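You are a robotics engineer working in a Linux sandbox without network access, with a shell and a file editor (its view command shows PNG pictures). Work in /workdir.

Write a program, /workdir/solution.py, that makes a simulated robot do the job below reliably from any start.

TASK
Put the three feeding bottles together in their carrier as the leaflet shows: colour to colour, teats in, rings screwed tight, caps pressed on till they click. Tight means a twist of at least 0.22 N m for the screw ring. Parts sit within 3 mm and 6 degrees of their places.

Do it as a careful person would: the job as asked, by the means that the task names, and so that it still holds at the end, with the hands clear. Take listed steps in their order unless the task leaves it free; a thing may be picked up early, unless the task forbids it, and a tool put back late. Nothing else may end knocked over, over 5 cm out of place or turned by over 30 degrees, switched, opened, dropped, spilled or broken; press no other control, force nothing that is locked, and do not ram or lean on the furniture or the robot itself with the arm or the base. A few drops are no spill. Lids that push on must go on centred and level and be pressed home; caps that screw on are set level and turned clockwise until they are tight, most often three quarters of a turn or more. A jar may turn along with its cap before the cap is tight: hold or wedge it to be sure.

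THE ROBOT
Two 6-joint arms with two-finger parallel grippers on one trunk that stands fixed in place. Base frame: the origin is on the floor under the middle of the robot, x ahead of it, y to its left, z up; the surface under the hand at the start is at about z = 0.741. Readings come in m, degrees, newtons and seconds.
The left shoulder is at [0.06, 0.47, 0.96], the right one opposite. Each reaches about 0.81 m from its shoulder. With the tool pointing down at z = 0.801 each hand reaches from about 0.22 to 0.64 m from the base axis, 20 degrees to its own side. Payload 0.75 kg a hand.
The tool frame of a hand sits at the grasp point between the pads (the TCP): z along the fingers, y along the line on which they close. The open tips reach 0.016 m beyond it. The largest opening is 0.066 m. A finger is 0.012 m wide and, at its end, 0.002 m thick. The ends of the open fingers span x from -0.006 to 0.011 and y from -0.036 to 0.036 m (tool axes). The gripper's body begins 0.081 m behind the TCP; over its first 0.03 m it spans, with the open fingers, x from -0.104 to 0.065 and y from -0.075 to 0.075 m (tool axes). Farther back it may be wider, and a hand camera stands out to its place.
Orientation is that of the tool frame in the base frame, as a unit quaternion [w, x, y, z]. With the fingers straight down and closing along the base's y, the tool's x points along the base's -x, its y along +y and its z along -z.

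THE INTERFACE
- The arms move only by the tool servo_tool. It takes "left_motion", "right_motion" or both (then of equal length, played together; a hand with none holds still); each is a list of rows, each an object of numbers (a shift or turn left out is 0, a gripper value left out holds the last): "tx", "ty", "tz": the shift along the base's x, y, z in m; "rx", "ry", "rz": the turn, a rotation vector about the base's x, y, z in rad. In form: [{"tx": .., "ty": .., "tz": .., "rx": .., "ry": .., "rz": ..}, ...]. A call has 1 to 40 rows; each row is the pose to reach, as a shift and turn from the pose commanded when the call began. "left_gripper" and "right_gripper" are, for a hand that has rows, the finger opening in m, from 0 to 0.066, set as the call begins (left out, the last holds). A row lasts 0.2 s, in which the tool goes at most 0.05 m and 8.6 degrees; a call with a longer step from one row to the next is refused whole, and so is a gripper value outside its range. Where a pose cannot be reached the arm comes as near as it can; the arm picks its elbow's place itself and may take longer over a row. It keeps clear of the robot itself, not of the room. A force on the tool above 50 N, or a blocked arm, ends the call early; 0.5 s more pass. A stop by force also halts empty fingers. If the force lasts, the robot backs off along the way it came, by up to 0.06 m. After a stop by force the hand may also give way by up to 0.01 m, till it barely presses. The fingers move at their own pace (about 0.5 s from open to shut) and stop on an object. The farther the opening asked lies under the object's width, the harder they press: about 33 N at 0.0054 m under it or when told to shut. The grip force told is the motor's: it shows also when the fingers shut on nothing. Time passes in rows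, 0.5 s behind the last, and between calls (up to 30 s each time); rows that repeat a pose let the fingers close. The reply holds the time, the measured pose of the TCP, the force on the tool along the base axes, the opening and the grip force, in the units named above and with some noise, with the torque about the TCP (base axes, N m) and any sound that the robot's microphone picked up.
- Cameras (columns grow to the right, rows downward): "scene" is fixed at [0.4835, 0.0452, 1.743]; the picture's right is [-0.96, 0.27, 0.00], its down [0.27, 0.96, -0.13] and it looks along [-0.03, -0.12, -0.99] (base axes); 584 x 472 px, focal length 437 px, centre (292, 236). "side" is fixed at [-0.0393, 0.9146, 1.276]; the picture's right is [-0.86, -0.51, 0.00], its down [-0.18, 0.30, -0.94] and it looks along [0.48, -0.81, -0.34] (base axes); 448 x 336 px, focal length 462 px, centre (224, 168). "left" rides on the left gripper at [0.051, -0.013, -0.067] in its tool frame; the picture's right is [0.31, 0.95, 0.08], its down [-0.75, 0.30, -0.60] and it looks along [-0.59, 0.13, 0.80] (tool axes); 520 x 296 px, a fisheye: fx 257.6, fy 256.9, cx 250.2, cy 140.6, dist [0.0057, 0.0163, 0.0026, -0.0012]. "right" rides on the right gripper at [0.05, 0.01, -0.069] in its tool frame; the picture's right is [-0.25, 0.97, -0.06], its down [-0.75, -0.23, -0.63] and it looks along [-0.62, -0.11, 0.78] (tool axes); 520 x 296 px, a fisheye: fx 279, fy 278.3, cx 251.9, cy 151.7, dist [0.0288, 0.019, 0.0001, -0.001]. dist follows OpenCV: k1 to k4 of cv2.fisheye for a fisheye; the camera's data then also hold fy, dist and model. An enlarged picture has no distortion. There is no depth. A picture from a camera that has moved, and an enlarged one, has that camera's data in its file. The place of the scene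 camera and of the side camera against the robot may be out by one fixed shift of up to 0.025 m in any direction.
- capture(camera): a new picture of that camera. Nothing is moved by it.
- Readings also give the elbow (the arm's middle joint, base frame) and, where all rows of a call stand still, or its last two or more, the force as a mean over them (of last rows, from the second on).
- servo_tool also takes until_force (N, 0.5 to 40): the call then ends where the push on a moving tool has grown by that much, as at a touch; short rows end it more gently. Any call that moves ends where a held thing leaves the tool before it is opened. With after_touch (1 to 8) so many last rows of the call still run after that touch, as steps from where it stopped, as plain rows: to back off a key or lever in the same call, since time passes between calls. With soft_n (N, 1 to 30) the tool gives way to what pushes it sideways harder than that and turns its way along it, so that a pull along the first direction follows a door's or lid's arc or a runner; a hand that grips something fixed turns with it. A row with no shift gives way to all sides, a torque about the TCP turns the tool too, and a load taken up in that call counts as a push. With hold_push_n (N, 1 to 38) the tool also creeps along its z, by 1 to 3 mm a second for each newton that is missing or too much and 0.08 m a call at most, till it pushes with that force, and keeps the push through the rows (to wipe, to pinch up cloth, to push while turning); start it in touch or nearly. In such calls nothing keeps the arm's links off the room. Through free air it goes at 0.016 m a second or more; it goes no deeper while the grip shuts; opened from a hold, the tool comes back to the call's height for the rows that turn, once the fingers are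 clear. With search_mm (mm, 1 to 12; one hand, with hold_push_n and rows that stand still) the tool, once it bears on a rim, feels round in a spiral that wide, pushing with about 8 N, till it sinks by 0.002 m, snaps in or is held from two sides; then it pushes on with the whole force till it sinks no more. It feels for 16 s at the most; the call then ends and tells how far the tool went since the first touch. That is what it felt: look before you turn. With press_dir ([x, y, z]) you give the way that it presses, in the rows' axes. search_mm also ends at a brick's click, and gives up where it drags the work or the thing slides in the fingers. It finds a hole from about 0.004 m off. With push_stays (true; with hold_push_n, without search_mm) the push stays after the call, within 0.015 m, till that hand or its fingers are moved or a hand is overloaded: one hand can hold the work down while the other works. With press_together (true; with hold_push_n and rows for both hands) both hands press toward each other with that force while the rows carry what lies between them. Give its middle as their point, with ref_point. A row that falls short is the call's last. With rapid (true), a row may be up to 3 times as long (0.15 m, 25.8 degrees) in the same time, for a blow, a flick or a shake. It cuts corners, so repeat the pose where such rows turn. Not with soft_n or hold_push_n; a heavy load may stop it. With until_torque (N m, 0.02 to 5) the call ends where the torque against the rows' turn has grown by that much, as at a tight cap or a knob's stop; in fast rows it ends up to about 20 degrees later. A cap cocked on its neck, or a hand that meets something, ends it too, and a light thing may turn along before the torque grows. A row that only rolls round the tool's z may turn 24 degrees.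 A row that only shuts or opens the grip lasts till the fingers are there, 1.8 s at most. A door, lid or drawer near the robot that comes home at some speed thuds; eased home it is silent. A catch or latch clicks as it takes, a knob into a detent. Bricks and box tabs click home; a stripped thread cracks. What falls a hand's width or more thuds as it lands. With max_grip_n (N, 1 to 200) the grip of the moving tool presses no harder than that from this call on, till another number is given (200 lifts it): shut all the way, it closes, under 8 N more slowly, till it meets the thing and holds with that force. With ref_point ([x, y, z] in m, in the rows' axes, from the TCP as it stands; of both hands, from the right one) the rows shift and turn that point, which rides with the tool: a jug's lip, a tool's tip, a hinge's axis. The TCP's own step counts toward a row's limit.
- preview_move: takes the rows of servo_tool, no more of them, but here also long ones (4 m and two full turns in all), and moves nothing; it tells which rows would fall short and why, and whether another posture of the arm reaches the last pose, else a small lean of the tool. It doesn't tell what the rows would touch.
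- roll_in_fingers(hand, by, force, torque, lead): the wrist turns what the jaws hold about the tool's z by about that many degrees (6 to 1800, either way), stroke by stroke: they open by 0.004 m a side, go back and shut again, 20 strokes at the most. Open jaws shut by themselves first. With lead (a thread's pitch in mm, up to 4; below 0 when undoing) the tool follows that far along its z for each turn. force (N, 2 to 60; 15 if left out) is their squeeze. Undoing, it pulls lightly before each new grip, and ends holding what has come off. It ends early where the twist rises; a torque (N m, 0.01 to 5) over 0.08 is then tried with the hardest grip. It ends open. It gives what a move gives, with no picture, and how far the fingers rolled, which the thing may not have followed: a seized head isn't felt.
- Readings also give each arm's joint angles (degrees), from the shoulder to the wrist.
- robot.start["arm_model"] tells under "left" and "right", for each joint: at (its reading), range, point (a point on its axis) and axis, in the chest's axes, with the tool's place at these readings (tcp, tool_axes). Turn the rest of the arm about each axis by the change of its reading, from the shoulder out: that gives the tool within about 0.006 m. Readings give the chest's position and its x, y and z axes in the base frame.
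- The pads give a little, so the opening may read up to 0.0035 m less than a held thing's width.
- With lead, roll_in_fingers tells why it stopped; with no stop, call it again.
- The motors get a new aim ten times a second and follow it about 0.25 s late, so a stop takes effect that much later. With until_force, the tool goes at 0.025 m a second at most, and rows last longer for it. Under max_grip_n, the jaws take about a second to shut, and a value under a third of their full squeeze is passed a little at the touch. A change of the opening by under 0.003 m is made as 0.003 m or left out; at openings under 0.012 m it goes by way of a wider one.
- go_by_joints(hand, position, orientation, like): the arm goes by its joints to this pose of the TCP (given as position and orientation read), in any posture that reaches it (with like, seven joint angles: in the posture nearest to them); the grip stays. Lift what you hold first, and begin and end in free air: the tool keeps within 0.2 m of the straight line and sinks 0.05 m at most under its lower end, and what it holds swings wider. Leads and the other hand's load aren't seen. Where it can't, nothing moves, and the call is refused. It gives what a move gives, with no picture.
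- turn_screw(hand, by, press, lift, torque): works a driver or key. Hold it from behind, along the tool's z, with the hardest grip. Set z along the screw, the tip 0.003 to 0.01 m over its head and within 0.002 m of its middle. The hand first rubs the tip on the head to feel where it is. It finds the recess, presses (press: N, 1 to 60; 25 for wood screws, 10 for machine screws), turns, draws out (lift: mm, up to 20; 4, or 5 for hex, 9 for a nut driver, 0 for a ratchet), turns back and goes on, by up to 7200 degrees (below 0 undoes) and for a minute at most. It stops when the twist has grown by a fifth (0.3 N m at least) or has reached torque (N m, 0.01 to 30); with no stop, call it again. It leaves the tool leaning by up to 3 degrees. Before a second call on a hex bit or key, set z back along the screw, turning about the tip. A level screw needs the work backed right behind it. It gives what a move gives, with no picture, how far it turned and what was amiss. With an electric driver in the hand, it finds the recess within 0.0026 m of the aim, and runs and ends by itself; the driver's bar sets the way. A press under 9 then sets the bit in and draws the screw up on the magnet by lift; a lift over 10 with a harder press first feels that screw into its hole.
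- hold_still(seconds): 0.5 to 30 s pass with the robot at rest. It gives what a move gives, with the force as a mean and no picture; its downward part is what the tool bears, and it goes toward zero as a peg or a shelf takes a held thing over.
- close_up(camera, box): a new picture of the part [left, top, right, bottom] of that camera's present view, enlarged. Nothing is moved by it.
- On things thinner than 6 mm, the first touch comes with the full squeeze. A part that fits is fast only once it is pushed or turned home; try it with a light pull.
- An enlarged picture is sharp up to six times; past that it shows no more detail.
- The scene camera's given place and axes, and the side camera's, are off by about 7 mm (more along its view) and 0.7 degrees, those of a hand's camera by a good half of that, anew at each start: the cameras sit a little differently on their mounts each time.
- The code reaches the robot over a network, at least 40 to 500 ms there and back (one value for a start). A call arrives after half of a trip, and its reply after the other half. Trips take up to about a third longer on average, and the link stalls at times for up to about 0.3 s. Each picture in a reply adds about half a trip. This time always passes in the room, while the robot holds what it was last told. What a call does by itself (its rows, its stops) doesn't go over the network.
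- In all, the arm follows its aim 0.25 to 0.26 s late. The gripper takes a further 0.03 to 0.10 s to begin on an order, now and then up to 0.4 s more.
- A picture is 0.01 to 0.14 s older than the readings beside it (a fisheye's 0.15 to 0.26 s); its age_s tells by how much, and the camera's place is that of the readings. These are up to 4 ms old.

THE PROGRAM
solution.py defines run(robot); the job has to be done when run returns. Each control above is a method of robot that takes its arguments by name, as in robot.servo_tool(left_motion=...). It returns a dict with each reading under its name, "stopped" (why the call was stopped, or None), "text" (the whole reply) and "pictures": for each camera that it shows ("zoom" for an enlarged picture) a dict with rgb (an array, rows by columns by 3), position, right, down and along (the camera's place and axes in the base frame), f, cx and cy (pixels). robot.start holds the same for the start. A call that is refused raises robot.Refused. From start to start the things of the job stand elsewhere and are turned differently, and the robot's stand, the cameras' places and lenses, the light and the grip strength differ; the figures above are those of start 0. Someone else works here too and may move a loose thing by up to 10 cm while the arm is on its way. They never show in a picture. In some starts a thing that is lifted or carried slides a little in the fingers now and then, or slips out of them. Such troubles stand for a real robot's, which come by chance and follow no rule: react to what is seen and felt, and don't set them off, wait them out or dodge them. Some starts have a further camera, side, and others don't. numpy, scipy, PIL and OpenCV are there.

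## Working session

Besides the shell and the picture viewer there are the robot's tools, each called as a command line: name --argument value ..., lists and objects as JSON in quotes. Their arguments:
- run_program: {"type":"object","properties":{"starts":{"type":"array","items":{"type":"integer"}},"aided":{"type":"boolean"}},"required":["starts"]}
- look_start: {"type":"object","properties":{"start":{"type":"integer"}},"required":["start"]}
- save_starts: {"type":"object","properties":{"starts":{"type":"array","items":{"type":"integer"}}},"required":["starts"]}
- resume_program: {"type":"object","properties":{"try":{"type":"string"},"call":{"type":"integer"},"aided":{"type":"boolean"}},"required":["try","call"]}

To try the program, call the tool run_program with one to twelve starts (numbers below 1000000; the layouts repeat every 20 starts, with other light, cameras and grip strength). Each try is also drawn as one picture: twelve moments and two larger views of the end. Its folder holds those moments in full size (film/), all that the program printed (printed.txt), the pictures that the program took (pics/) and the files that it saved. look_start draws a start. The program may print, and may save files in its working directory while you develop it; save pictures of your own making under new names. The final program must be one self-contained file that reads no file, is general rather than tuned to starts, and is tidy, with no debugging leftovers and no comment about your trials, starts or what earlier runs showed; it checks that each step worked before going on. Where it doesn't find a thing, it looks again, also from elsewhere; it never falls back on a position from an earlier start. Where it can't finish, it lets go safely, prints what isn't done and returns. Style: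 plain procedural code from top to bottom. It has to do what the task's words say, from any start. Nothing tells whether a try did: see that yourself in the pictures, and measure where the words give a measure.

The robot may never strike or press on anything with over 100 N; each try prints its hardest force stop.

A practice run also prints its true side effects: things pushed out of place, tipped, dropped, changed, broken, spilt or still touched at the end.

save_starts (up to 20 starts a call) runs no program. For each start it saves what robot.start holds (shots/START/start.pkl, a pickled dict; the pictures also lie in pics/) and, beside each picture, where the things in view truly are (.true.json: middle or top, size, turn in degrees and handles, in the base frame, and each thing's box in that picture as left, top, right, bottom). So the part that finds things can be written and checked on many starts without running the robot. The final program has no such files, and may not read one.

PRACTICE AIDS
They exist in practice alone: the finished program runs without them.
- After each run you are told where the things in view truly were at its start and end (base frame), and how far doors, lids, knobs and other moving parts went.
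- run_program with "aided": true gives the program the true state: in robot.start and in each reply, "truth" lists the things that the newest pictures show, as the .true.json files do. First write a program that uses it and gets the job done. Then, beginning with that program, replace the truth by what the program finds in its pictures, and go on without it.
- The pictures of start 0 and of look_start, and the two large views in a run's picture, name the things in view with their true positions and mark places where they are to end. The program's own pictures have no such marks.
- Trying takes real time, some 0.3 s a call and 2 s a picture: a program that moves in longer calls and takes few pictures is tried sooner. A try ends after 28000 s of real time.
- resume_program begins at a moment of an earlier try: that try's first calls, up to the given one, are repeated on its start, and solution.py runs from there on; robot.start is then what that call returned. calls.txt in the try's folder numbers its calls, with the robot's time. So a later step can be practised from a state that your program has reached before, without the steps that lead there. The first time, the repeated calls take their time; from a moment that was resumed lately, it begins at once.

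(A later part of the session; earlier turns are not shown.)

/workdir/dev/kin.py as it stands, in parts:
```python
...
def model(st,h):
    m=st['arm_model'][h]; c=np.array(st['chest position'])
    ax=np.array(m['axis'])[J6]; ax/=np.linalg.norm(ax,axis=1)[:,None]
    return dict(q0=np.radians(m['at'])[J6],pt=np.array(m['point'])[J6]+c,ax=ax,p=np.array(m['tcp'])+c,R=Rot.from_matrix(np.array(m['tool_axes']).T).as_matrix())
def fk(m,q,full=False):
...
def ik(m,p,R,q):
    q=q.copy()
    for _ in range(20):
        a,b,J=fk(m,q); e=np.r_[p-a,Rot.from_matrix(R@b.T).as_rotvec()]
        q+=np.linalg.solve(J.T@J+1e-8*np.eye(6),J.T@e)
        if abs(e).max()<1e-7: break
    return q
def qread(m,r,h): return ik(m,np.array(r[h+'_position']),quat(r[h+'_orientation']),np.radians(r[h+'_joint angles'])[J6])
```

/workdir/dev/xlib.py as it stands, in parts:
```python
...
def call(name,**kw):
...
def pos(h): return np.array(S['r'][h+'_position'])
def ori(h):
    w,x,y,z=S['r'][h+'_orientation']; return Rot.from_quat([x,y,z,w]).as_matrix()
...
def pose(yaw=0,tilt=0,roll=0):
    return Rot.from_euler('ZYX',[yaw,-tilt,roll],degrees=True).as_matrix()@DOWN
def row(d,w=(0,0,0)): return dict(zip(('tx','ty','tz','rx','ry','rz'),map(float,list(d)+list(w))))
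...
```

```bash
cd /workdir; cat dev/kin.py dev/xlib.py dev/xmot.py dev/e2.py
```

```text
import numpy as np
from scipy.spatial.transform import Rotation as Rot
J6=[0,1,3,4,5,6]
def quat(q): return Rot.from_quat([q[1],q[2],q[3],q[0]]).as_matrix()
def model(st,h):
    m=st['arm_model'][h]; c=np.array(st['chest position'])
    ax=np.array(m['axis'])[J6]; ax/=np.linalg.norm(ax,axis=1)[:,None]
    return dict(q0=np.radians(m['at'])[J6],pt=np.array(m['point'])[J6]+c,ax=ax,p=np.array(m['tcp'])+c,R=Rot.from_matrix(np.array(m['tool_axes']).T).as_matrix())
def fk(m,q,full=False):
    R=np.eye(3); t=np.zeros(3); A=[];P=[]
    Rs=Rot.from_rotvec(m['ax']*(q-m['q0'])[:,None]).as_matrix()
    for i in range(6):
        A.append(R@m['ax'][i]); P.append(R@m['pt'][i]+t)
        t=R@(m['pt'][i]-Rs[i]@m['pt'][i])+t; R=R@Rs[i]
    p=R@m['p']+t; A=np.array(A);P=np.array(P)
    J=np.vstack([np.cross(A,p-P).T,A.T])
    if full: return p,R@m['R'],J,A,P
    return p,R@m['R'],J
def ik(m,p,R,q):
    q=q.copy()
    for _ in range(20):
        a,b,J=fk(m,q); e=np.r_[p-a,Rot.from_matrix(R@b.T).as_rotvec()]
        q+=np.linalg.solve(J.T@J+1e-8*np.eye(6),J.T@e)
        if abs(e).max()<1e-7: break
    return q
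def qread(m,r,h): return ik(m,np.array(r[h+'_position']),quat(r[h+'_orientation']),np.radians(r[h+'_joint angles'])[J6])
import numpy as np, pickle, time, cv2
from scipy.spatial.transform import Rotation as Rot
np.set_printoptions(precision=4,suppress=True,linewidth=200)
DOWN=np.diag([-1.,1,-1])
LOG=[]; S={}
def init(robot):
    S['robot']=robot; S['r']=robot.start; S['truth']=robot.start.get('truth'); LOG.append(('start',{},robot.start))
def call(name,**kw):
    r=getattr(S['robot'],name)(**kw)
    if 'left_position' in r: S['r']=r
    if r.get('truth'): S['truth']=r['truth']
    LOG.append((name,kw,r))
    if r.get('stopped'): print('   stopped:',r['stopped'])
    extra=[l for l in r['text'].split('\n') if not any(l.startswith(p) for p in('t:','left_','right_','chest','taken','left joints','right joints')) and 'times; it' not in l]
    if extra: print('   >>',extra)
    return r
def save(): pickle.dump(LOG,open('log.pkl','wb'))
def pos(h): return np.array(S['r'][h+'_position'])
def ori(h):
    w,x,y,z=S['r'][h+'_orientation']; return Rot.from_quat([x,y,z,w]).as_matrix()
def force(h): return np.array(S['r'].get(h+'_mean force',S['r'][h+'_wrist_force']))
def pose(yaw=0,tilt=0,roll=0):
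    return Rot.from_euler('ZYX',[yaw,-tilt,roll],degrees=True).as_matrix()@DOWN
def row(d,w=(0,0,0)): return dict(zip(('tx','ty','tz','rx','ry','rz'),map(float,list(d)+list(w))))
def rel(h,d,w=(0,0,0),step=0.03,grip=None,hold=0,**kw):
    d=np.array(d,float); w=np.array(w,float)
    n=int(max(1,np.ceil(np.linalg.norm(d)/step),np.ceil(np.degrees(np.linalg.norm(w))/8)))
    rows=[row(d*k/n,w*k/n) for k in range(1,n+1)]+[row(d,w)]*hold
    kw[h+'_motion']=rows
    if grip is not None: kw[h+'_gripper']=grip
    return call('servo_tool',**kw)
def move(h,p,R=None,**kw):
    w=Rot.from_matrix(R@ori(h).T).as_rotvec() if R is not None else np.zeros(3)
    return rel(h,np.array(p)-pos(h),w,**kw)
def show(h,tag=''):
    r=S['r']; print(len(LOG)-1,tag,'t',r['t'],pos(h),np.degrees(Rot.from_matrix(ori(h)@DOWN.T).as_rotvec()).round(1),'F',force(h),'T',r[h+'_torque'],'gap',r[h+'_finger_gap'],r[h+'_grip_force'])
def things(name): return [x for x in S['truth'] if x['name']==name]
def near(name,p): return min(things(name),key=lambda x:np.linalg.norm(np.array(x['centre'][:len(p)])-p))
def tell(name,p):
    x=near(name,p); print('      TRUE',name,x['centre'],'yaw',x['yaw'],'tilt',x['tilt'],x['foot_top_z']); return x
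def run(robot):
    init(robot)
    try: main(robot)
    finally: save()
def frame(R=np.eye(3),p=(0,0,0)):
    T=np.eye(4); T[:3,:3]=R; T[:3,3]=p; return T
inv=np.linalg.inv
CAL={'right':(np.radians([0.08,0.16,-0.03,-0.18,1.27,-2.61]),np.array([4.61,0.48,1.36])/1000),'left':(np.radians([-0.59,-0.81,0.72,2.70,0.94,2.38]),np.array([6.91,2.02,-1.38])/1000)}
DB=np.radians([0.11,0.75,0.47,0.04,0.15,0.15])
SL={'left':np.zeros(6),'right':np.zeros(6)}; MD={}
def md(h):
    if h not in MD: MD[h]=model(pickle.load(open('/workdir/shots/0/start.pkl','rb')),h)
    return MD[h]
def qn(h): return qread(md(h),S['r'],h)
def tool(h):
    p,R,_=fk(md(h),qn(h)+CAL[h][0]); return frame(R,p+CAL[h][1])
def solve(h,T,q): return ik(md(h),T[:3,3]-CAL[h][1],T[:3,:3],q+CAL[h][0])-CAL[h][0]
def between(A,B,u):
    w=Rot.from_matrix(B[:3,:3]@A[:3,:3].T).as_rotvec(); return frame(Rot.from_rotvec(w*u).as_matrix()@A[:3,:3],A[:3,3]*(1-u)+B[:3,3]*u)
def err(h,T):
    A=tool(h); return (A[:3,3]-T[:3,3])*1000,np.degrees(Rot.from_matrix(A[:3,:3]@T[:3,:3].T).as_rotvec())
def go(h,*Ts,step=0.03,turn=6,grip=None,hold=0,ff=True,**kw):
    q0=qn(h); A=tool(h); path=[]
    for B in Ts:
        n=int(max(1,np.ceil(np.linalg.norm(B[:3,3]-A[:3,3])/step),np.ceil(np.degrees(Rot.from_matrix(B[:3,:3]@A[:3,:3].T).magnitude())/turn)))
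        path+=[between(A,B,k/n) for k in range(1,n+1)]; A=B
    sl=SL[h].copy(); p0,R0,_=fk(md(h),q0+sl); rows=[]; q=q0; ref=q0.copy()
    for T in path:
        q=solve(h,T,q); d=q-ref; mv=abs(d)>np.radians(0.04)
        if ff: sl=np.where(mv,np.sign(d)*DB,sl)
        ref=np.where(mv,q,ref)
        p,R,_=fk(md(h),q+sl); rows.append(row(p-p0,Rot.from_matrix(R@R0.T).as_rotvec()))
    kw[h+'_motion']=rows+rows[-1:]*hold
    if grip is not None: kw[h+'_gripper']=grip
    r=call('servo_tool',**kw); SL[h]=sl
    e=err(h,Ts[-1]); print(len(LOG)-1,h,'t',r['t'],tool(h)[:3,3],'err',e[0].round(1),e[1].round(1),'dq',np.degrees(qn(h)-q).round(2),'F',force(h).round(1),'T',r[h+'_torque'],'gap',r[h+'_finger_gap'],r[h+'_grip_force'])
    return r
def at(p,yaw=0,tilt=0,roll=0): return frame(pose(yaw,tilt,roll),p)
def up(T,z,x=0,y=0): return frame(p=[x,y,z])@T
def jaw(h,g,**kw):
    r=rel(h,[0,0,0],grip=g,**kw); show(h,'jaw'); return r
def zoom(p,cam='side',w=38):
    v=pickle.load(open('/workdir/shots/0/start.pkl','rb'))['pictures'][cam]; d=np.array(p)-v['position']; z=d@v['along']
    u=v['cx']+v['f']*(d@v['right'])/z; t=v['cy']+v['f']*(d@v['down'])/z
    r=call('close_up',camera=cam,box=[int(u-w),int(t-w*.75),int(u+w),int(t+w*.75)]); cv2.imwrite('z%03d.png'%(len(LOG)-1),r['pictures']['zoom']['rgb'][...,::-1])
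def snap(h):
    r=call('capture',camera=h); cv2.imwrite('z%03d.png'%(len(LOG)-1),r['pictures'][h]['rgb'][...,::-1])
s=0.229/0.24
def gp(p,yaw,tilt,g=(0.002,0,0.009)): return at(p,yaw,tilt)@frame(p=-np.array(g))
def down(h,T,zs=(0.04,0.02,0.008,0),**kw):
    for z in zs: go(h,up(T,z),step=0.007,**kw)
def tru(name,p):
    x=tell(name,p); return np.array(x['centre']),x['yaw']
def main(robot):
    h='right'
    go('left',at([0.3,0.4,1.0]))
    c=np.array([0.491,-0.104]); a=np.radians(100); u=np.array([np.cos(a),np.sin(a)])
    p=c-u*0.0372
    T=at([*p,0.775],10,0)
    go(h,up(T,0.06),grip=0.045); go(h,up(T,0.03),step=0.01)
    go(h,up(T,-0.005),step=0.007)
    jaw(h,0.0)
    T2=at([0.335,-0.0772,0.775],0,0)
    go(h,up(T,0.015),up(T2,0.015),step=0.015,turn=3)
    go(h,up(T2,-0.005),step=0.005,hold=3)
    jaw(h,0.045)
    go(h,up(T2,0.06),at([0.3,-0.35,0.95]))
    c,cy=tru('bottle carrier',c); u=np.array([np.cos(np.radians(cy)),np.sin(np.radians(cy)),0])
    h='left'
    print('BOTTLE')
    T=gp([0.442,0.231,0.745+0.092*s],-23-45,25)
    go(h,up(T,0.07),grip=0.06); down(h,T); snap(h); zoom(T[:3,3],w=60)
    jaw(h,0.0); tru('feeding bottle',T[:2,3])
    go(h,up(T,0.06),step=0.015); snap(h); tru('feeding bottle',T[:2,3])
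    P=c-u*0.078*s
    T=gp([P[0],P[1],0.775+0.092*s],cy-90-45,25)
    go(h,up(T,0.04),step=0.02); down(h,T,(0.02,0.01,0.003)); snap(h); print(P); tru('feeding bottle',P[:2]); zoom(T[:3,3]-[0,0,.05],w=60)
    go(h,up(T,-0.006),step=0.003,hold=2); tru('feeding bottle',P[:2])
    go(h,up(T,-0.02),step=0.004,hold=2,until_force=8); tru('feeding bottle',P[:2])
    go(h,up(T,-0.04),step=0.004,hold=2,until_force=8); tru('feeding bottle',P[:2]); tru('bottle carrier',c[:2])
    jaw(h,0.06); go(h,up(tool(h),0.06),step=0.015); snap(h); b,_=tru('feeding bottle',P[:2]); tru('bottle carrier',c[:2])
    print('TEAT')
    T=gp([0.444,0.133,0.745+0.035*s],-45,25)
    go(h,up(T,0.13),grip=0.035); down(h,T); snap(h); zoom(T[:3,3])
    jaw(h,0.0,max_grip_n=12); tru('bottle teat',T[:2,3]); snap(h)
    go(h,up(T,0.13),step=0.015); snap(h); tru('bottle teat',T[:2,3])
    top=b[2]+0.0485*s
    T=gp([b[0],b[1],top+0.035*s],-60,25)
    go(h,up(T,0.04),step=0.02); down(h,T,(0.02,0.01,0.003)); snap(h); tru('bottle teat',b[:2]); zoom(T[:3,3]-[0,0,.03])
    go(h,up(T,-0.004),step=0.003,hold=2); tru('bottle teat',b[:2])
    go(h,up(T,-0.009),step=0.003,hold=2); tru('bottle teat',b[:2])
    jaw(h,0.03); go(h,up(tool(h),0.05),step=0.015); snap(h); tru('bottle teat',b[:2]); b,_=tru('feeding bottle',P[:2]); zoom(T[:3,3]-[0,0,.03])
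    go(h,at([0.22,0.3,1.0]))
    print('RING'); h='right'
    T=gp([0.416,-0.263,0.745+0.009],-20,0,(0,0,0.009))
    go(h,up(T,0.1),grip=0.066); down(h,T); snap(h); zoom(T[:3,3])
    jaw(h,0.0); tru('screw ring',T[:2,3]); snap(h)
    go(h,up(T,0.16),step=0.02); snap(h); tru('screw ring',T[:2,3])
    T=gp([b[0],b[1],top+0.009],50,0,(0,0,0.009))
    go(h,up(T,0.06),step=0.02); down(h,T,(0.04,0.02,0.01,0.005)); snap(h); tru('screw ring',b[:2]); zoom(T[:3,3])
    for z in(0.0,-0.004,-0.008,-0.012):
        go(h,up(T,z),step=0.003,hold=2,until_force=6); tru('screw ring',b[:2])
    snap(h); zoom(T[:3,3]); tru('bottle teat',b[:2]); tru('feeding bottle',P[:2]); tru('bottle carrier',c[:2])
```

```bash
cd /workdir; cat dev/mont.py; R=runs/006_start0; python3 dev/mont.py v/a.png 4 0.95 $R/z015.png $R/z016.png $R/z019.png $R/z024.png $R/z025.png $R/z031.png $R/z037.png $R/z038.png $R/z040.png $R/z042.png $R/z047.png $R/z048.png; python3 dev/mont.py v/b.png 4 0.95 $R/z053.png $R/z054.png $R/z061.png $R/z062.png $R/z064.png $R/z066.png $R/z072.png $R/z073.png $R/z078.png $R/z079.png
```

```text
import sys, cv2, numpy as np
def mont(ims, cols, scale=1.0, labels=None):
    ims=[cv2.resize(i,None,fx=scale,fy=scale,interpolation=cv2.INTER_AREA if scale<1 else cv2.INTER_CUBIC) if scale!=1 else i.copy() for i in ims]
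    h=max(i.shape[0] for i in ims); w=max(i.shape[1] for i in ims)
    rows=(len(ims)+cols-1)//cols
    out=np.zeros((rows*h,cols*w,3),np.uint8)
    for k,i in enumerate(ims):
        if i.ndim==2: i=cv2.cvtColor(i,cv2.COLOR_GRAY2BGR)
        if labels: cv2.putText(i,str(labels[k]),(3,14),cv2.FONT_HERSHEY_SIMPLEX,0.5,(0,255,255),1)
        out[(k//cols)*h:(k//cols)*h+i.shape[0],(k%cols)*w:(k%cols)*w+i.shape[1]]=i
    return out
if __name__=='__main__':
    out,cols,scale=sys.argv[1],int(sys.argv[2]),float(sys.argv[3])
    fs=sys.argv[4:]
    cv2.imwrite(out,mont([cv2.imread(f) for f in fs],cols,scale,[f[-28:] for f in fs]))
```

View /workdir/v/a.png

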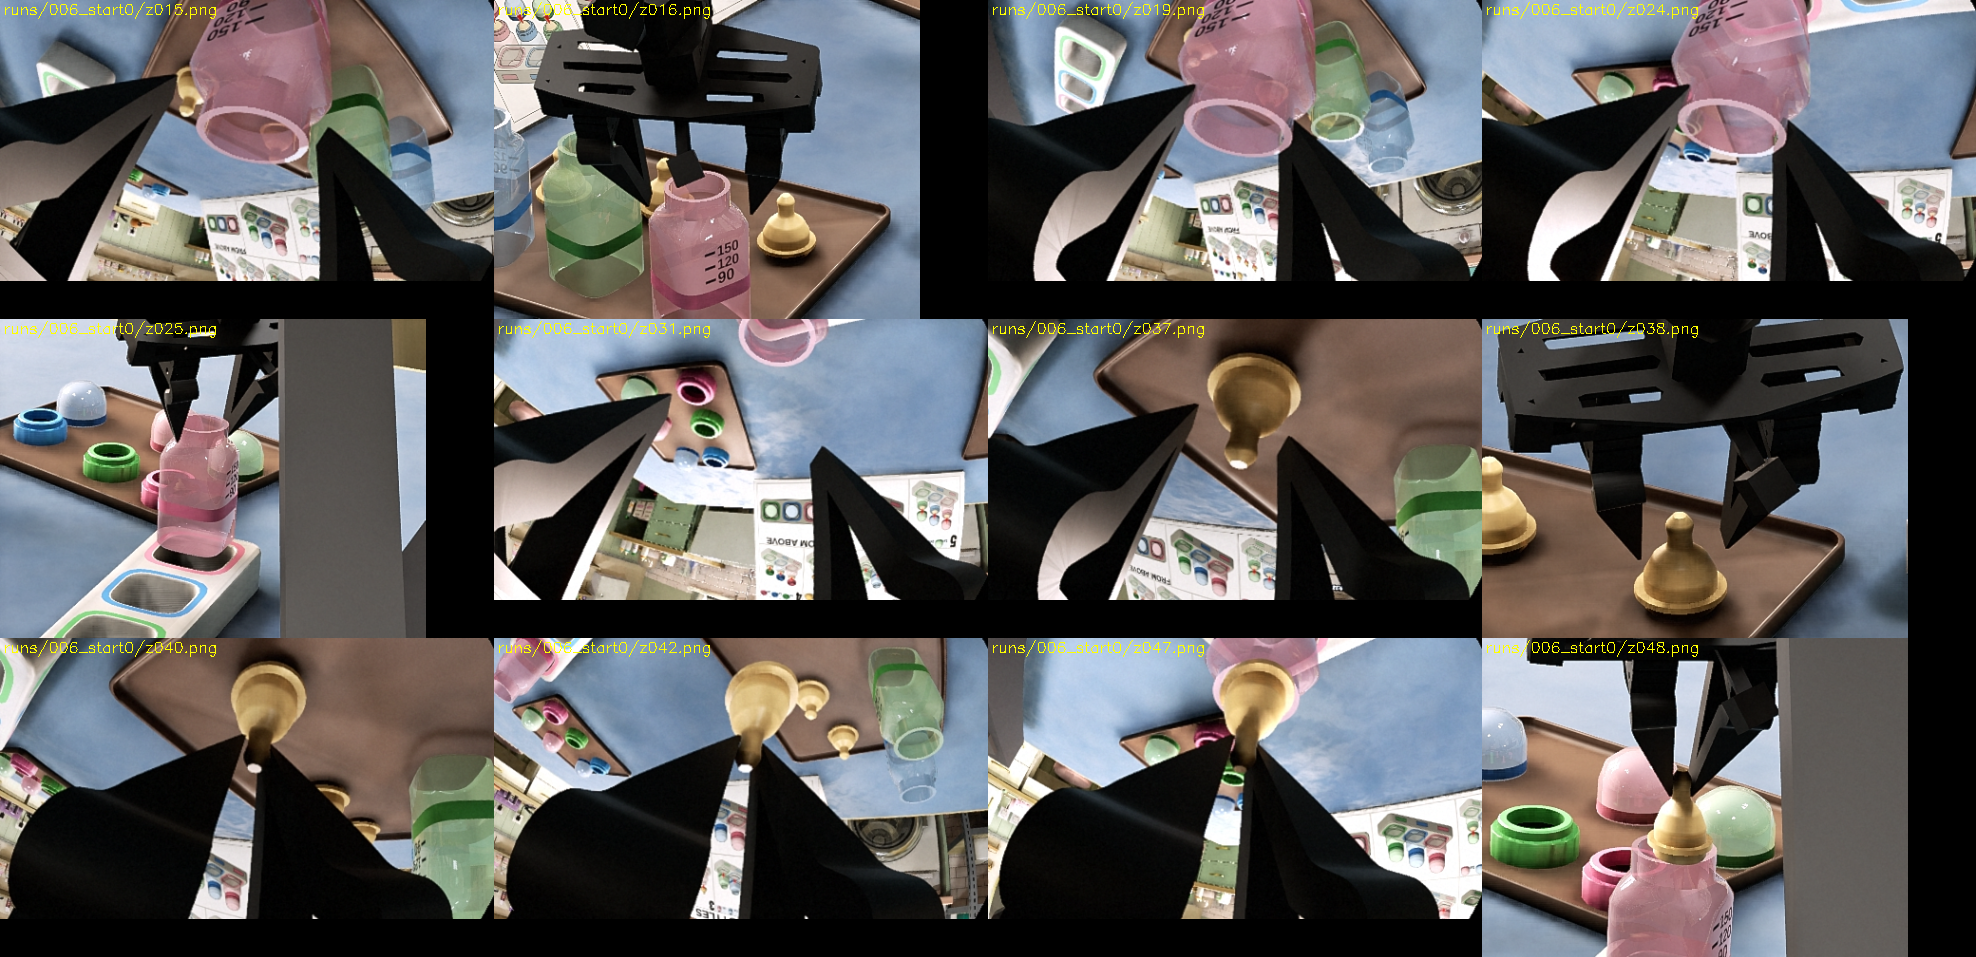

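View /workdir/v/b.png

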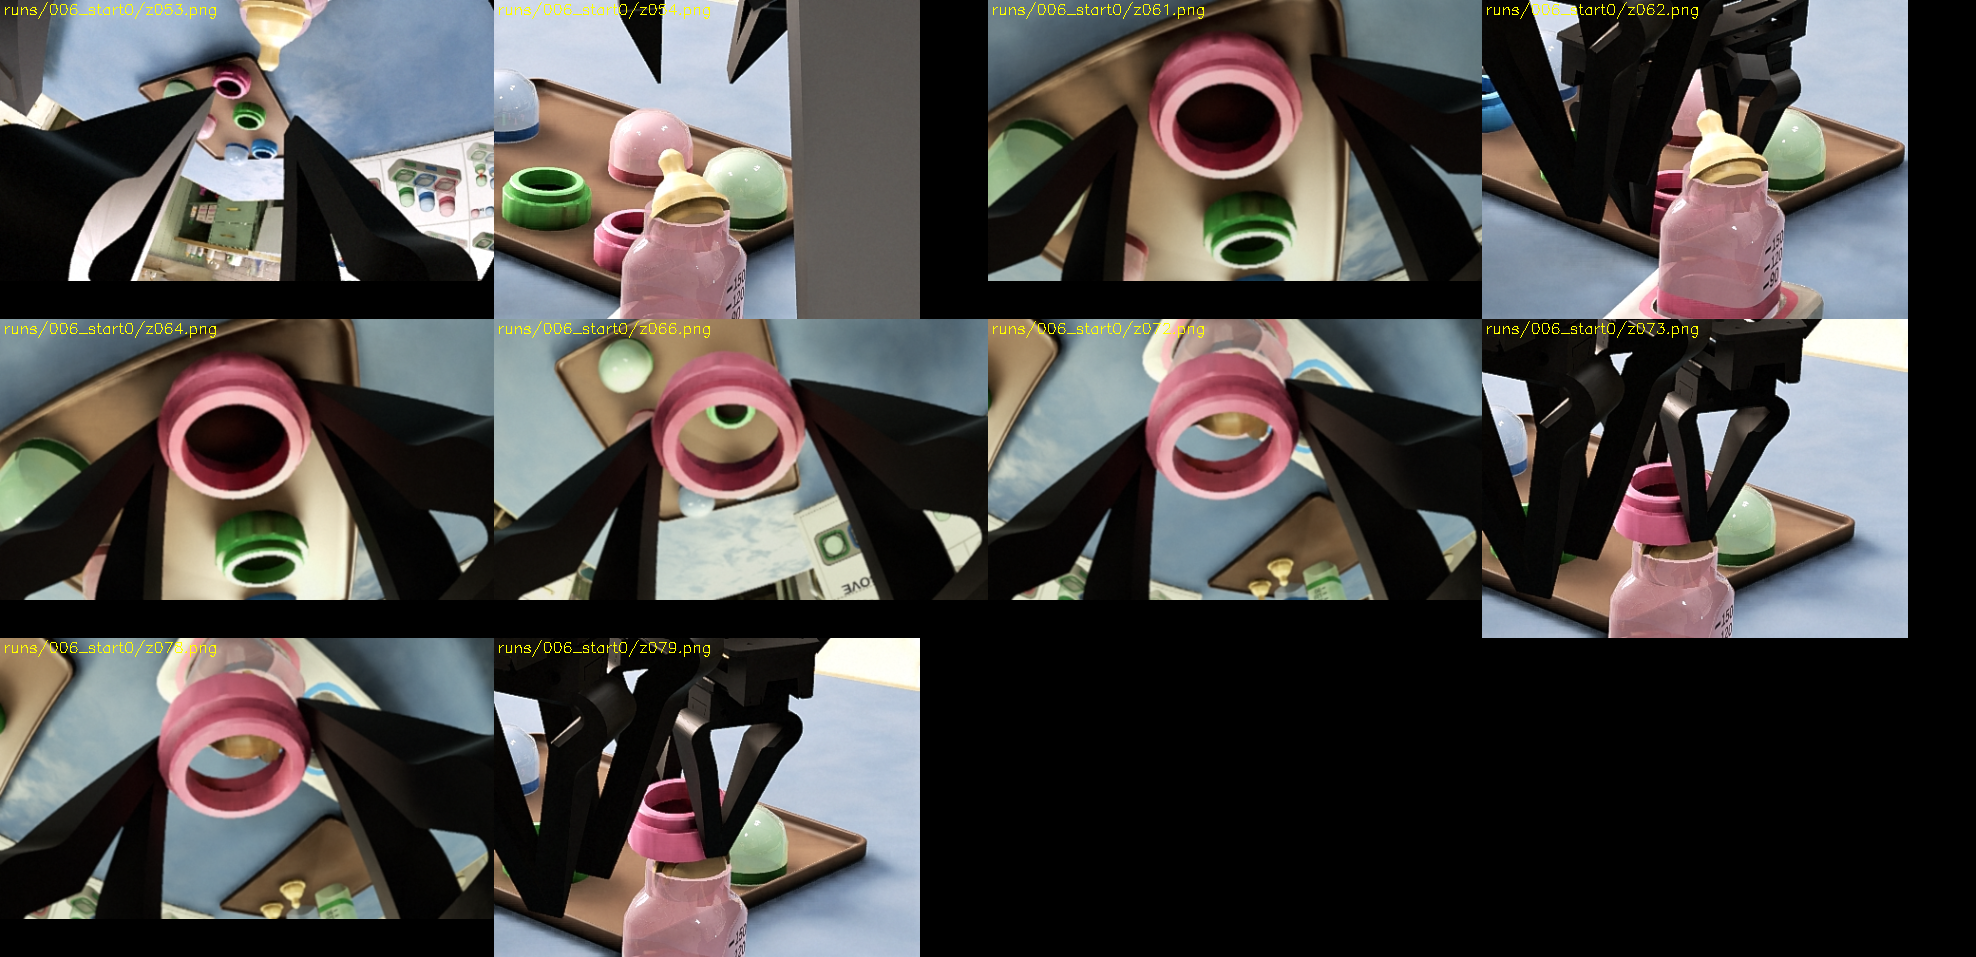

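```bash
cd /workdir; cat > dev/e3.py <<'EOF'
def frame(R=np.eye(3),p=(0,0,0)):
    T=np.eye(4); T[:3,:3]=R; T[:3,3]=p; return T
def between(A,B,u):
    w=Rot.from_matrix(B[:3,:3]@A[:3,:3].T).as_rotvec(); return frame(Rot.from_rotvec(w*u).as_matrix()@A[:3,:3],A[:3,3]*(1-u)+B[:3,3]*u)
def F(m,q): p,R,_=fk(m,q); return frame(R,p)
def I(m,T,q): return ik(m,T[:3,3],T[:3,:3],q)
W=np.radians([0.13,0.75,0.47,0.04,0.15,0.15])
ARM={}; REC=[]
def plan(h,B,step,last):
    a=ARM[h]; m=a['m']; q0=qread(m,S['r'],h); A=F(m,q0)
    L=max(np.linalg.norm(B[:3,3]-A[:3,3]),Rot.from_matrix(B[:3,:3]@A[:3,:3].T).magnitude()*0.3,1e-5)
    rest=[0.]; d=last
    while rest[-1]+d<L: rest.append(rest[-1]+d); d=min(step,d*2.2)
    us=[0]+[1-x/L for x in rest[::-1]]
    qs=[]; q=q0
    for u in us: q=I(m,between(A,B,u),q); qs.append(q)
    qs=np.array(qs); qc=I(m,a['cmd'],q0); lead=qc-q0; rows=[]; sg=np.zeros(6)
    for k in range(len(qs)):
        ahead=qs[min(k+1,len(qs)-1)]-qs[max(k-1,0)]
        mv=np.ptp(qs,axis=0)>np.radians(0.03)
        sg=np.where(mv,np.sign(ahead),0)
        C=F(m,qs[k]+np.where(mv,a['mid']+sg*W,lead))
        rows.append(row(C[:3,3]-a['cmd'][:3,3],Rot.from_matrix(C[:3,:3]@a['cmd'][:3,:3].T).as_rotvec()))
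    return rows,C,q0,qs[-1],sg
def go(Ts,step,last,tag,hold=0):
    P={h:plan(h,T,step,last) for h,T in Ts.items()}; n=max(len(p[0]) for p in P.values())
    r=call('servo_tool',**{h+'_motion':p[0][:1]*(n-len(p[0]))+p[0]+p[0][-1:]*hold for h,p in P.items()})
    for h,(rows,C,q0,qt,sg) in P.items():
        a=ARM[h]; a['cmd']=C; q=qread(a['m'],r,h); lead=I(a['m'],C,q)-q
        e=(F(a['m'],q)[:3,3]-Ts[h][:3,3])*1000
        REC.append((h,tag,q0,qt,q,lead,sg,e,a['mid'].copy()))
        print(h[0],tag,n,'e',e.round(1),'mv',np.degrees(qt-q0).round(1),'dq',np.degrees(q-qt).round(2),'lead',np.degrees(lead).round(2))
        a['mid']=np.where((abs(q-q0)>np.radians(0.05))&(sg!=0),lead-sg*W,a['mid'])
def main(robot):
    rng=np.random.default_rng(1)
    for h in('left','right'):
        m=model(robot.start,h); ARM[h]=dict(m=m,cmd=frame(ori(h),pos(h)),mid=np.zeros(6))
    for k in range(8):
        Ts={}
        for h,sy in(('left',1),('right',-1)):
            r=rng.uniform(0.38,0.66); az=-sy*rng.uniform(5,28); tilt=max(0,(r-0.55)*300)
            if tilt>0: az=-sy*28
            p=[0.06+r*np.cos(np.radians(az)),sy*0.47+r*np.sin(np.radians(az)),0.95 if h=='left' else 0.9]
            Ts[h]=frame(pose(az+rng.uniform(-1,1)*(40 if tilt==0 else 10),tilt),p)
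        go(Ts,0.035,0.001,'fast')
        for tag,d in(('down',0.02),('side',0),('down',0.01),('same',0),('down',0.005)):
            for h in Ts:
                Ts[h]=frame(p=[*(rng.normal(size=2)*0.002 if tag=='side' else (0,0)),-d])@Ts[h]
            go(Ts,0.008,0.0005,tag)
        if k%4==0:
            for _ in range(2):
                q={h:qread(ARM[h]['m'],S['r'],h) for h in Ts}
                call('hold_still',seconds=2)
                for h in Ts: print('creep',np.degrees(qread(ARM[h]['m'],S['r'],h)-q[h]).round(2))
    pickle.dump(REC,open('rec.pkl','wb'))
    print('\n'*40)
EOF
cat dev/kin.py dev/xlib.py dev/e3.py > solution.py
```

```text
(no output)
```

run_program --starts '[0,1,2]' --aided true

```text
start 0: the program ran to its end; ended at 114 s after 52 calls; force stops 0; side effects: none; picture: runs/007_start0/film.png
truly, at the start (base frame, m): bottle carrier middle [0.491, -0.104, 0.758], turned 100.0 degrees; feeding bottle middle [0.442, 0.231, 0.791], turned -113.0 degrees; bottle teat middle [0.444, 0.133, 0.765], turned -44.0 degrees; feeding bottle middle [0.611, 0.227, 0.791], turned 16.0 degrees; bottle teat middle [0.539, 0.132, 0.765], turned -121.0 degrees; feeding bottle middle [0.531, 0.218, 0.791], turned -9.0 degrees; bottle teat middle [0.61, 0.152, 0.765], turned 26.0 degrees; screw ring middle [0.416, -0.263, 0.755], turned 132.0 degrees; teat cap middle [0.459, -0.381, 0.763], turned 7.0 degrees; screw ring middle [0.577, -0.342, 0.755], turned -103.0 degrees; teat cap middle [0.565, -0.402, 0.763], turned 146.0 degrees; screw ring middle [0.485, -0.295, 0.755], turned 117.0 degrees; teat cap middle [0.391, -0.347, 0.763], turned 66.0 degrees; ring drying tray middle [0.488, -0.348, 0.747], turned -107.0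 degrees; bottle drying tray middle [0.524, 0.169, 0.747], turned -87.0 degrees; leaflet middle [0.794, -0.117, 0.874], turned -92.0 degrees
truly, at the end (base frame, m): bottle carrier middle [0.491, -0.104, 0.758], turned 100.0 degrees; feeding bottle middle [0.442, 0.231, 0.791], turned -113.0 degrees; bottle teat middle [0.444, 0.133, 0.765], turned -44.0 degrees; feeding bottle middle [0.611, 0.227, 0.791], turned 16.0 degrees; bottle teat middle [0.539, 0.132, 0.765], turned -121.0 degrees; feeding bottle middle [0.531, 0.218, 0.791], turned -9.0 degrees; bottle teat middle [0.61, 0.152, 0.765], turned 26.0 degrees; screw ring middle [0.416, -0.263, 0.755], turned 132.0 degrees; teat cap middle [0.459, -0.381, 0.763], turned 7.0 degrees; screw ring middle [0.577, -0.342, 0.755], turned -103.0 degrees; teat cap middle [0.565, -0.402, 0.763], turned 146.0 degrees; screw ring middle [0.485, -0.295, 0.755], turned 117.0 degrees; teat cap middle [0.391, -0.347, 0.763], turned 66.0 degrees; ring drying tray middle [0.488, -0.348, 0.747], turned -107.0 degrees; bottle drying tray middle [0.524, 0.169, 0.747], turned -87.0 degrees; leaflet middle [0.794, -0.117, 0.874], turned -92.0 degrees
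.   1.8  0.1 -1.9  0. ] dq [ 0.07 -0.31  0.54 -0.19 -0.49  0.23] lead [ 0.18 -1.44 -0.3  -0.3   0.25  0.25]
l same 4 e [-0.6 -1.7  1. ] mv [-0.2 -0.   0.   0.   0.   0.2] dq [ 0.17 -0.18  0.04  0.2  -0.04  0.06] lead [ 0.21 -0.47  0.28 -0.99 -0.49  0.84]
r same 4 e [0.  0.1 3.1] mv [-0.1  0.3 -0.5  0.2  0.5 -0.2] dq [ 0.02 -0.21 -0.2  -0.04  0.36 -0.02] lead [-0.03 -0.03 -1.04 -0.26  0.2  -0.02]
l down 5 e [-0.3 -1.  -0.8] mv [-0.2  0.6  0.5 -0.2 -0.8 -0.1] dq [ 0.02  0.1   0.03  0.28 -0.09 -0.02] lead [ 0.36  0.93  0.3  -1.15 -0.74  0.56]
r down 5 e [0.4 1.1 3.2] mv [-0.   0.5  0.6  0.  -1.1  0.1] dq [-0.04 -0.56  0.6   0.37 -0.82 -0.13] lead [ 0.01  0.53 -0.7  -0.64  0.72  0.4 ]
l fast 12 e [ 0.3 -1.1 -5. ] mv [  6.   23.5 -44.2  -0.3  20.7 -23.5] dq [ 0.05  0.96 -0.7   0.14  0.53  0.33] lead [ 0.57 -0.04  0.06 -1.29 -0.97  0.22]
r fast 12 e [1.  1.2 7. ] mv [-23.3  -2.   -4.8   2.2  26.7 -21.4] dq [-0.02 -0.12 -1.12  0.36  1.04  0.04] lead [-0.    0.09 -0.52 -0.71 -0.02  0.06]
l down 8 e [ 0.1  0.3 -1.8] mv [-0.  -0.4  3.6 -0.1 -4.  -0.3] dq [-0.04  0.23 -0.05  0.04  0.05 -0.19] lead [ 0.35 -1.77  1.05 -1.32 -1.32  0.42]
r down 8 e [-0.3 -0.  -0.2] mv [ 0.   1.   3.4 -0.4 -4.2 -0. ] dq [-0.13 -0.04  0.12  0.35 -0.05 -0.2 ] lead [ 0.12  0.13  0.3  -1.05 -0.27  0.27]
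l side 4 e [0.1 0.  2.2] mv [ 0.4 -0.1 -0.2 -0.   0.1  0.5] dq [-0.05 -0.15 -0.16  0.09  0.18 -0.24] lead [ 0.66 -1.61  0.27 -1.42 -1.2   0.95]
r side 4 e [-1.9 -0.  -2.6] mv [ 0.  -0.   0.  -0.3 -0.   0.1] dq [-0.02  0.07  0.38  0.08  0.01  0.18] lead [ 0.27 -1.43 -0.09 -0.79 -0.28  0.38]
l down 6 e [-1.   0.2 -0.1] mv [ 0.   0.5  1.4 -0.1 -1.8  0.2] dq [ 0.04 -0.39  0.7  -0.04 -0.54 -0.13] lead [ 0.62  0.28  0.51 -1.38 -0.97  1.08]
r down 6 e [-0.7 -0.2 -0.5] mv [ 0.   0.5  0.6 -0.1 -1.5 -0.2] dq [-0.02 -0.24  0.55  0.01 -0.42 -0.17] lead [ 0.29  0.38 -0.26 -0.8   0.15  0.25]
l same 3 e [ 0.7 -0.4  0. ] mv [-0.   0.4 -0.7  0.   0.5  0.1] dq [ 0.05  0.12 -0.2  -0.13 -0.    0.37] lead [ 0.3   0.16 -0.23 -1.16 -0.66  0.71]
r same 3 e [-0.2 -0.2  0.3] mv [ 0.   0.2 -0.6 -0.   0.4  0.2] dq [-0.02  0.13 -0.31 -0.02  0.4   0.09] lead [ 0.31  0.24 -0.89 -0.78  0.05  0.47]
l down 5 e [-0.3  0.3 -0.2] mv [-0.1  0.1  0.8  0.1 -0.8 -0.4] dq [ 0.02 -0.06  0.14 -0.11 -0.06  0.01] lead [ 0.33  0.22  0.57 -1.05 -0.9   0.4 ]
r down 5 e [1.2 0.1 1. ] mv [ 0.   0.1  0.8  0.  -1.1 -0.1] dq [ 0.03  0.24 -0.65 -0.12  0.4  -0.08] lead [ 0.28  0.    0.7  -0.66 -0.65  0.25]

start 1: the program ran to its end; ended at 106 s after 52 calls; force stops 0; side effects: none; picture: runs/007_start1/film.png
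truly, at the start (base frame, m): bottle carrier middle [0.569, -0.157, 0.766], turned -97.0 degrees; feeding bottle middle [0.625, 0.15, 0.8], turned 70.0 degrees; bottle teat middle [0.478, 0.07, 0.773], turned 131.0 degrees; feeding bottle middle [0.551, 0.192, 0.8], turned -163.0 degrees; bottle teat middle [0.529, 0.069, 0.773], turned 18.0 degrees; feeding bottle middle [0.463, 0.193, 0.8], turned -171.0 degrees; bottle teat middle [0.608, 0.068, 0.773], turned -70.0 degrees; screw ring middle [0.474, -0.374, 0.762], turned -138.0 degrees; teat cap middle [0.429, -0.445, 0.771], turned -156.0 degrees; screw ring middle [0.404, -0.344, 0.762], turned 164.0 degrees; teat cap middle [0.5, -0.492, 0.771], turned -81.0 degrees; screw ring middle [0.538, -0.403, 0.762], turned 31.0 degrees; teat cap middle [0.377, -0.413, 0.771], turned 74.0 degrees; bottle drying tray middle [0.547, 0.121, 0.754], turned -95.0 degrees; ring drying tray middle [0.464, -0.423, 0.754], turned -115.0 degrees
truly, at the end (base frame, m): bottle carrier middle [0.569, -0.157, 0.766], turned -97.0 degrees; feeding bottle middle [0.625, 0.15, 0.8], turned 70.0 degrees; bottle teat middle [0.478, 0.07, 0.773], turned 131.0 degrees; feeding bottle middle [0.551, 0.192, 0.8], turned -163.0 degrees; bottle teat middle [0.529, 0.069, 0.773], turned 18.0 degrees; feeding bottle middle [0.463, 0.193, 0.8], turned -171.0 degrees; bottle teat middle [0.608, 0.068, 0.773], turned -70.0 degrees; screw ring middle [0.474, -0.374, 0.762], turned -138.0 degrees; teat cap middle [0.429, -0.445, 0.771], turned -156.0 degrees; screw ring middle [0.404, -0.344, 0.762], turned 164.0 degrees; teat cap middle [0.5, -0.492, 0.771], turned -81.0 degrees; screw ring middle [0.538, -0.403, 0.762], turned 31.0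 degrees; teat cap middle [0.377, -0.413, 0.771], turned 74.0 degrees; ring drying tray middle [0.464, -0.423, 0.754], turned -115.0 degrees; bottle drying tray middle [0.547, 0.121, 0.754], turned -95.0 degrees; leaflet middle [0.77, -0.225, 0.881], turned -97.0 degrees
9  0.1 -1.3 -0.2] dq [-0.02  0.   -0.41  0.34  0.5  -0.32] lead [ 0.03  0.25 -0.71 -0.58  0.25  0.4 ]
l same 5 e [ 1.5 -1.3  3.2] mv [-0.2 -0.2 -0.4  0.4  0.2 -0.6] dq [-0.01 -0.18 -0.41  0.24  0.16  0.21] lead [ 0.26 -0.4  -0.26 -0.79 -0.65  0.52]
r same 5 e [-0.9  0.7 -2.1] mv [ 0.  -0.   0.4 -0.3 -0.5  0.3] dq [ 0.04  0.01  0.38  0.18 -0.39  0.19] lead [-0.01  0.24 -1.1  -0.84  0.65  0.51]
l down 5 e [-3.1  0.4 -3.5] mv [ 0.   0.6  0.9 -0.2 -1.1 -0.2] dq [-0.02 -0.05  0.81  0.24 -0.48 -0.27] lead [ 0.28  1.15 -0.14 -1.11 -0.47  0.79]
r down 5 e [ 0.6 -1.5  2.2] mv [-0.   0.3  0.  -0.2 -0.3 -0.2] dq [-0.14 -0.29  0.15 -0.07  0.   -0.63] lead [ 0.16  0.54 -1.24 -0.78  0.65  0.84]
l fast 12 e [ 2.3 -1.3 -1.7] mv [  6.   23.7 -45.1  -0.3  21.1 -23.3] dq [-0.07  0.74 -0.95  0.25  0.29  0.57] lead [ 0.59  0.41 -0.12 -1.11 -0.46  0.22]
r fast 12 e [0.4 0.4 7.2] mv [-23.2  -2.3  -4.4   2.6  25.8 -20.9] dq [-0.07 -0.65 -0.2   0.27  0.29  0.23] lead [ 0.23  0.9  -1.84 -1.05  0.66  0.61]
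l down 8 e [-1.3 -0.8 -0.7] mv [ 0.1 -0.2  3.8 -0.2 -3.7 -0.6] dq [ 0.03  0.16 -0.15  0.31  0.4  -0.19] lead [ 0.56 -1.25  0.96 -1.17 -1.15  0.41]
r down 8 e [-1.4 -0.3 -4.2] mv [ 0.1  1.5  2.5 -0.3 -3.4 -0.2] dq [ 0.    0.56 -0.22 -0.06  0.46 -0.13] lead [ 0.49  0.34 -0.68 -0.99 -0.1   0.75]
l side 5 e [ 3.  -0.6  4.2] mv [ 0.3 -0.  -0.1 -0.3 -0.3  0.5] dq [-0.13 -0.02 -0.77  0.11  0.08 -0.18] lead [ 0.69 -1.23  0.79 -1.28 -1.23  0.89]
r side 5 e [-0.2  0.1 -2.3] mv [-0.1 -0.6  0.4  0.1 -0.5  0. ] dq [ 0.1   0.36 -0.22 -0.26  0.19  0.59] lead [ 0.13 -1.52 -0.46 -0.65 -0.29  0.46]
l down 6 e [-4.6  0.1 -8.6] mv [ 0.1  0.4  2.1 -0.1 -1.7  0.2] dq [ 0.23  0.27  1.22 -0.04 -0.42  0.2 ] lead [ 0.46  0.15  0.52 -1.24 -0.8   0.69]
r down 6 e [1.7 0.6 4.4] mv [-0.1  0.2  1.2  0.3 -1.7 -0.6] dq [ 0.11 -0.1  -0.67 -0.21  0.41  0.01] lead [ 0.12  0.08  0.21 -0.45 -0.7   0.15]
l same 6 e [1.  0.1 2.1] mv [-0.2 -0.3 -1.2  0.   0.4 -0.2] dq [-0.06  0.12 -0.62 -0.    0.5  -0.24] lead [ 0.26 -1.47  0.19 -1.16 -1.    0.63]
r same 6 e [ 0.3  0.6 -1.6] mv [-0.1  0.1  0.7  0.2 -0.4 -0. ] dq [ 0.13 -0.03  0.37 -0.22 -0.59  0.04] lead [ 0.1   0.11 -0.16 -0.44 -0.12  0.11]
l down 5 e [-1.6 -0.8 -0.9] mv [ 0.1  0.1  1.2  0.  -1.3  0.2] dq [ 0.15 -0.11  0.37  0.02 -0.15 -0.04] lead [ 0.38  0.14  0.77 -1.18 -1.16  0.97]
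r down 5 e [-0.8  0.3 -0.1] mv [-0.1  0.3  0.1  0.2 -0.2 -0. ] dq [ 0.11 -0.29  0.56 -0.23 -0.4   0.02] lead [ 0.11  0.4  -0.73 -0.43  0.29  0.12]

start 2: the program ran to its end; ended at 114 s after 52 calls; force stops 0; side effects: none; picture: runs/007_start2/film.png
truly, at the start (base frame, m): bottle carrier middle [0.548, 0.106, 0.763], turned 143.0 degrees; feeding bottle middle [0.469, 0.41, 0.799], turned 146.0 degrees; bottle teat middle [0.439, 0.276, 0.77], turned 119.0 degrees; feeding bottle middle [0.398, 0.352, 0.799], turned -26.0 degrees; bottle teat middle [0.486, 0.312, 0.77], turned -145.0 degrees; feeding bottle middle [0.558, 0.399, 0.799], turned -131.0 degrees; bottle teat middle [0.585, 0.315, 0.77], turned 44.0 degrees; screw ring middle [0.548, -0.138, 0.759], turned 27.0 degrees; teat cap middle [0.645, -0.172, 0.768], turned -104.0 degrees; screw ring middle [0.462, -0.146, 0.759], turned -104.0 degrees; teat cap middle [0.564, -0.23, 0.768], turned -147.0 degrees; screw ring middle [0.62, -0.075, 0.759], turned 2.0 degrees; teat cap middle [0.499, -0.212, 0.768], turned -175.0 degrees; ring drying tray middle [0.559, -0.164, 0.75], turned -76.0 degrees; bottle drying tray middle [0.487, 0.349, 0.75], turned -75.0 degrees
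truly, at the end (base frame, m): bottle carrier middle [0.548, 0.106, 0.763], turned 143.0 degrees; feeding bottle middle [0.469, 0.41, 0.799], turned 146.0 degrees; bottle teat middle [0.439, 0.276, 0.77], turned 119.0 degrees; feeding bottle middle [0.398, 0.352, 0.799], turned -26.0 degrees; bottle teat middle [0.486, 0.312, 0.77], turned -145.0 degrees; feeding bottle middle [0.558, 0.399, 0.799], turned -131.0 degrees; bottle teat middle [0.585, 0.315, 0.77], turned 44.0 degrees; screw ring middle [0.548, -0.138, 0.759], turned 27.0 degrees; teat cap middle [0.645, -0.172, 0.768], turned -104.0 degrees; screw ring middle [0.462, -0.146, 0.759], turned -104.0 degrees; teat cap middle [0.564, -0.23, 0.768], turned -147.0 degrees; screw ring middle [0.62, -0.075, 0.759], turned 2.0 degrees; teat cap middle [0.499, -0.212, 0.768], turned -175.0 degrees; bottle drying tray middle [0.487, 0.349, 0.75], turned -75.0 degrees; ring drying tray middle [0.559, -0.164, 0.75], turned -76.0 degrees; leaflet middle [0.801, 0.135, 0.877], turned -79.0 degrees
.6  0.1] dq [ 0.1   0.41 -0.1  -0.18 -0.09  0.39] lead [ 0.39  0.23  0.66 -1.07 -0.92  0.88]
l same 4 e [ 1.8 -1.3  2. ] mv [-0.2 -0.1 -0.2  0.1 -0.1 -0.1] dq [ 0.11 -0.06 -0.33 -0.04 -0.08  0.21] lead [-0.1  -0.83 -0.69 -0.34 -0.13  0.25]
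r same 4 e [-0.9 -1.2 -5.8] mv [-0.1 -0.4  0.1  0.2  0.1 -0.4] dq [-0.01  0.38  0.33 -0.2  -0.22 -0.29] lead [ 0.14 -1.65  0.33 -1.14 -0.4   0.87]
l down 5 e [-1.8  0.8 -1.6] mv [-0.1  0.5  0.8  0.  -0.8 -0.2] dq [-0.02  0.02  0.31  0.    0.03 -0.06] lead [-0.08  0.65 -0.07 -0.38 -0.16  0.31]
r down 5 e [-0.4 -1.4 -2.4] mv [ 0.  -0.1  0.1  0.2 -0.5  0.3] dq [-0.07 -0.03  0.52 -0.12 -0.4  -0.05] lead [ 0.21 -1.24 -0.19 -1.23 -0.3   1.22]
l fast 12 e [ 2.5  0.6 -3.1] mv [  6.   23.6 -44.5  -0.   20.6 -23.5] dq [-0.17  0.45 -0.19 -0.02 -0.38  0.49] lead [ 0.35  0.2  -0.82 -0.36  0.52 -0.18]
r fast 12 e [ 1.7 -0.5  4.2] mv [-23.3  -2.5  -4.8   2.7  26.2 -21.5] dq [-0.04  0.08 -0.96 -0.1   0.64  0.66] lead [ 0.18  0.18 -0.17 -1.21 -0.64  0.26]
l down 7 e [-1.9  1.2 -1.2] mv [ 0.2  0.1  3.1  0.  -3.1 -0.5] dq [-0.2   0.02  0.2   0.46  0.4  -0.19] lead [ 0.55  0.18 -0.07 -0.82 -0.18  0.01]
r down 7 e [-0.9  1.3  0.3] mv [ 0.   0.8  3.3  0.1 -3.8 -0.7] dq [ 0.1  -0.1   0.13  0.11  0.09 -0.17] lead [ 0.34  0.28  0.64 -1.24 -1.04  0.44]
l side 5 e [ 0.4 -0.7  1.1] mv [ 0.5  0.1 -0.5 -0.5 -0.3  0.5] dq [-0.13  0.06 -0.32  0.46  0.18 -0.23] lead [ 0.47  0.12 -0.7  -0.91 -0.36  0.53]
r side 5 e [-0.2 -1.5 -2.8] mv [-0.2  0.   0.  -0.1 -0.2  0.1] dq [-0.19  0.37 -0.14  0.09  0.12  0.  ] lead [ 0.27 -0.09  0.78 -1.41 -1.16  0.73]
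l down 6 e [-1.8 -1.1 -1.6] mv [ 0.1  0.3  1.6 -0.5 -1.8  0.2] dq [ 0.06 -0.23  0.72  0.34 -0.55  0.07] lead [ 0.41  0.35 -0.47 -0.8   0.19  0.46]
r down 6 e [-0.4  1.2  0.6] mv [ 0.2  0.1  1.1 -0.1 -1.6 -0. ] dq [ 0.09  0.11 -0.32  0.1   0.45  0.28] lead [ 0.44  0.17  0.96 -1.42 -1.49  0.45]
l same 4 e [ 0.3 -0.7  0.8] mv [-0.1  0.2 -0.7 -0.3  0.5 -0.1] dq [ 0.06  0.02 -0.18 -0.02  0.05  0.03] lead [ 0.09  0.33 -1.23 -0.78  0.43  0.13]
r same 4 e [-0.3 -0.9 -2.5] mv [-0.1 -0.1  0.3 -0.1 -0.4 -0.3] dq [-0.14  0.15  0.2   0.11 -0.23 -0.17] lead [ 0.32 -1.48  0.76 -1.42 -1.25  0.6 ]
l down 5 e [ 0.2 -0.2  1.3] mv [-0.1  0.2  0.8  0.  -0.9 -0. ] dq [ 0.01  0.01 -0.27 -0.    0.26 -0.03] lead [ 0.15  0.32 -0.01 -0.78 -0.13  0.16]
r down 5 e [-1.2  0.7 -0.6] mv [ 0.1  0.1  0.3 -0.1 -0.5  0.2] dq [ 0.04 -0.13  0.37  0.11 -0.11  0.  ] lead [ 0.54  0.3   0.39 -1.42 -1.14  0.9 ]
```

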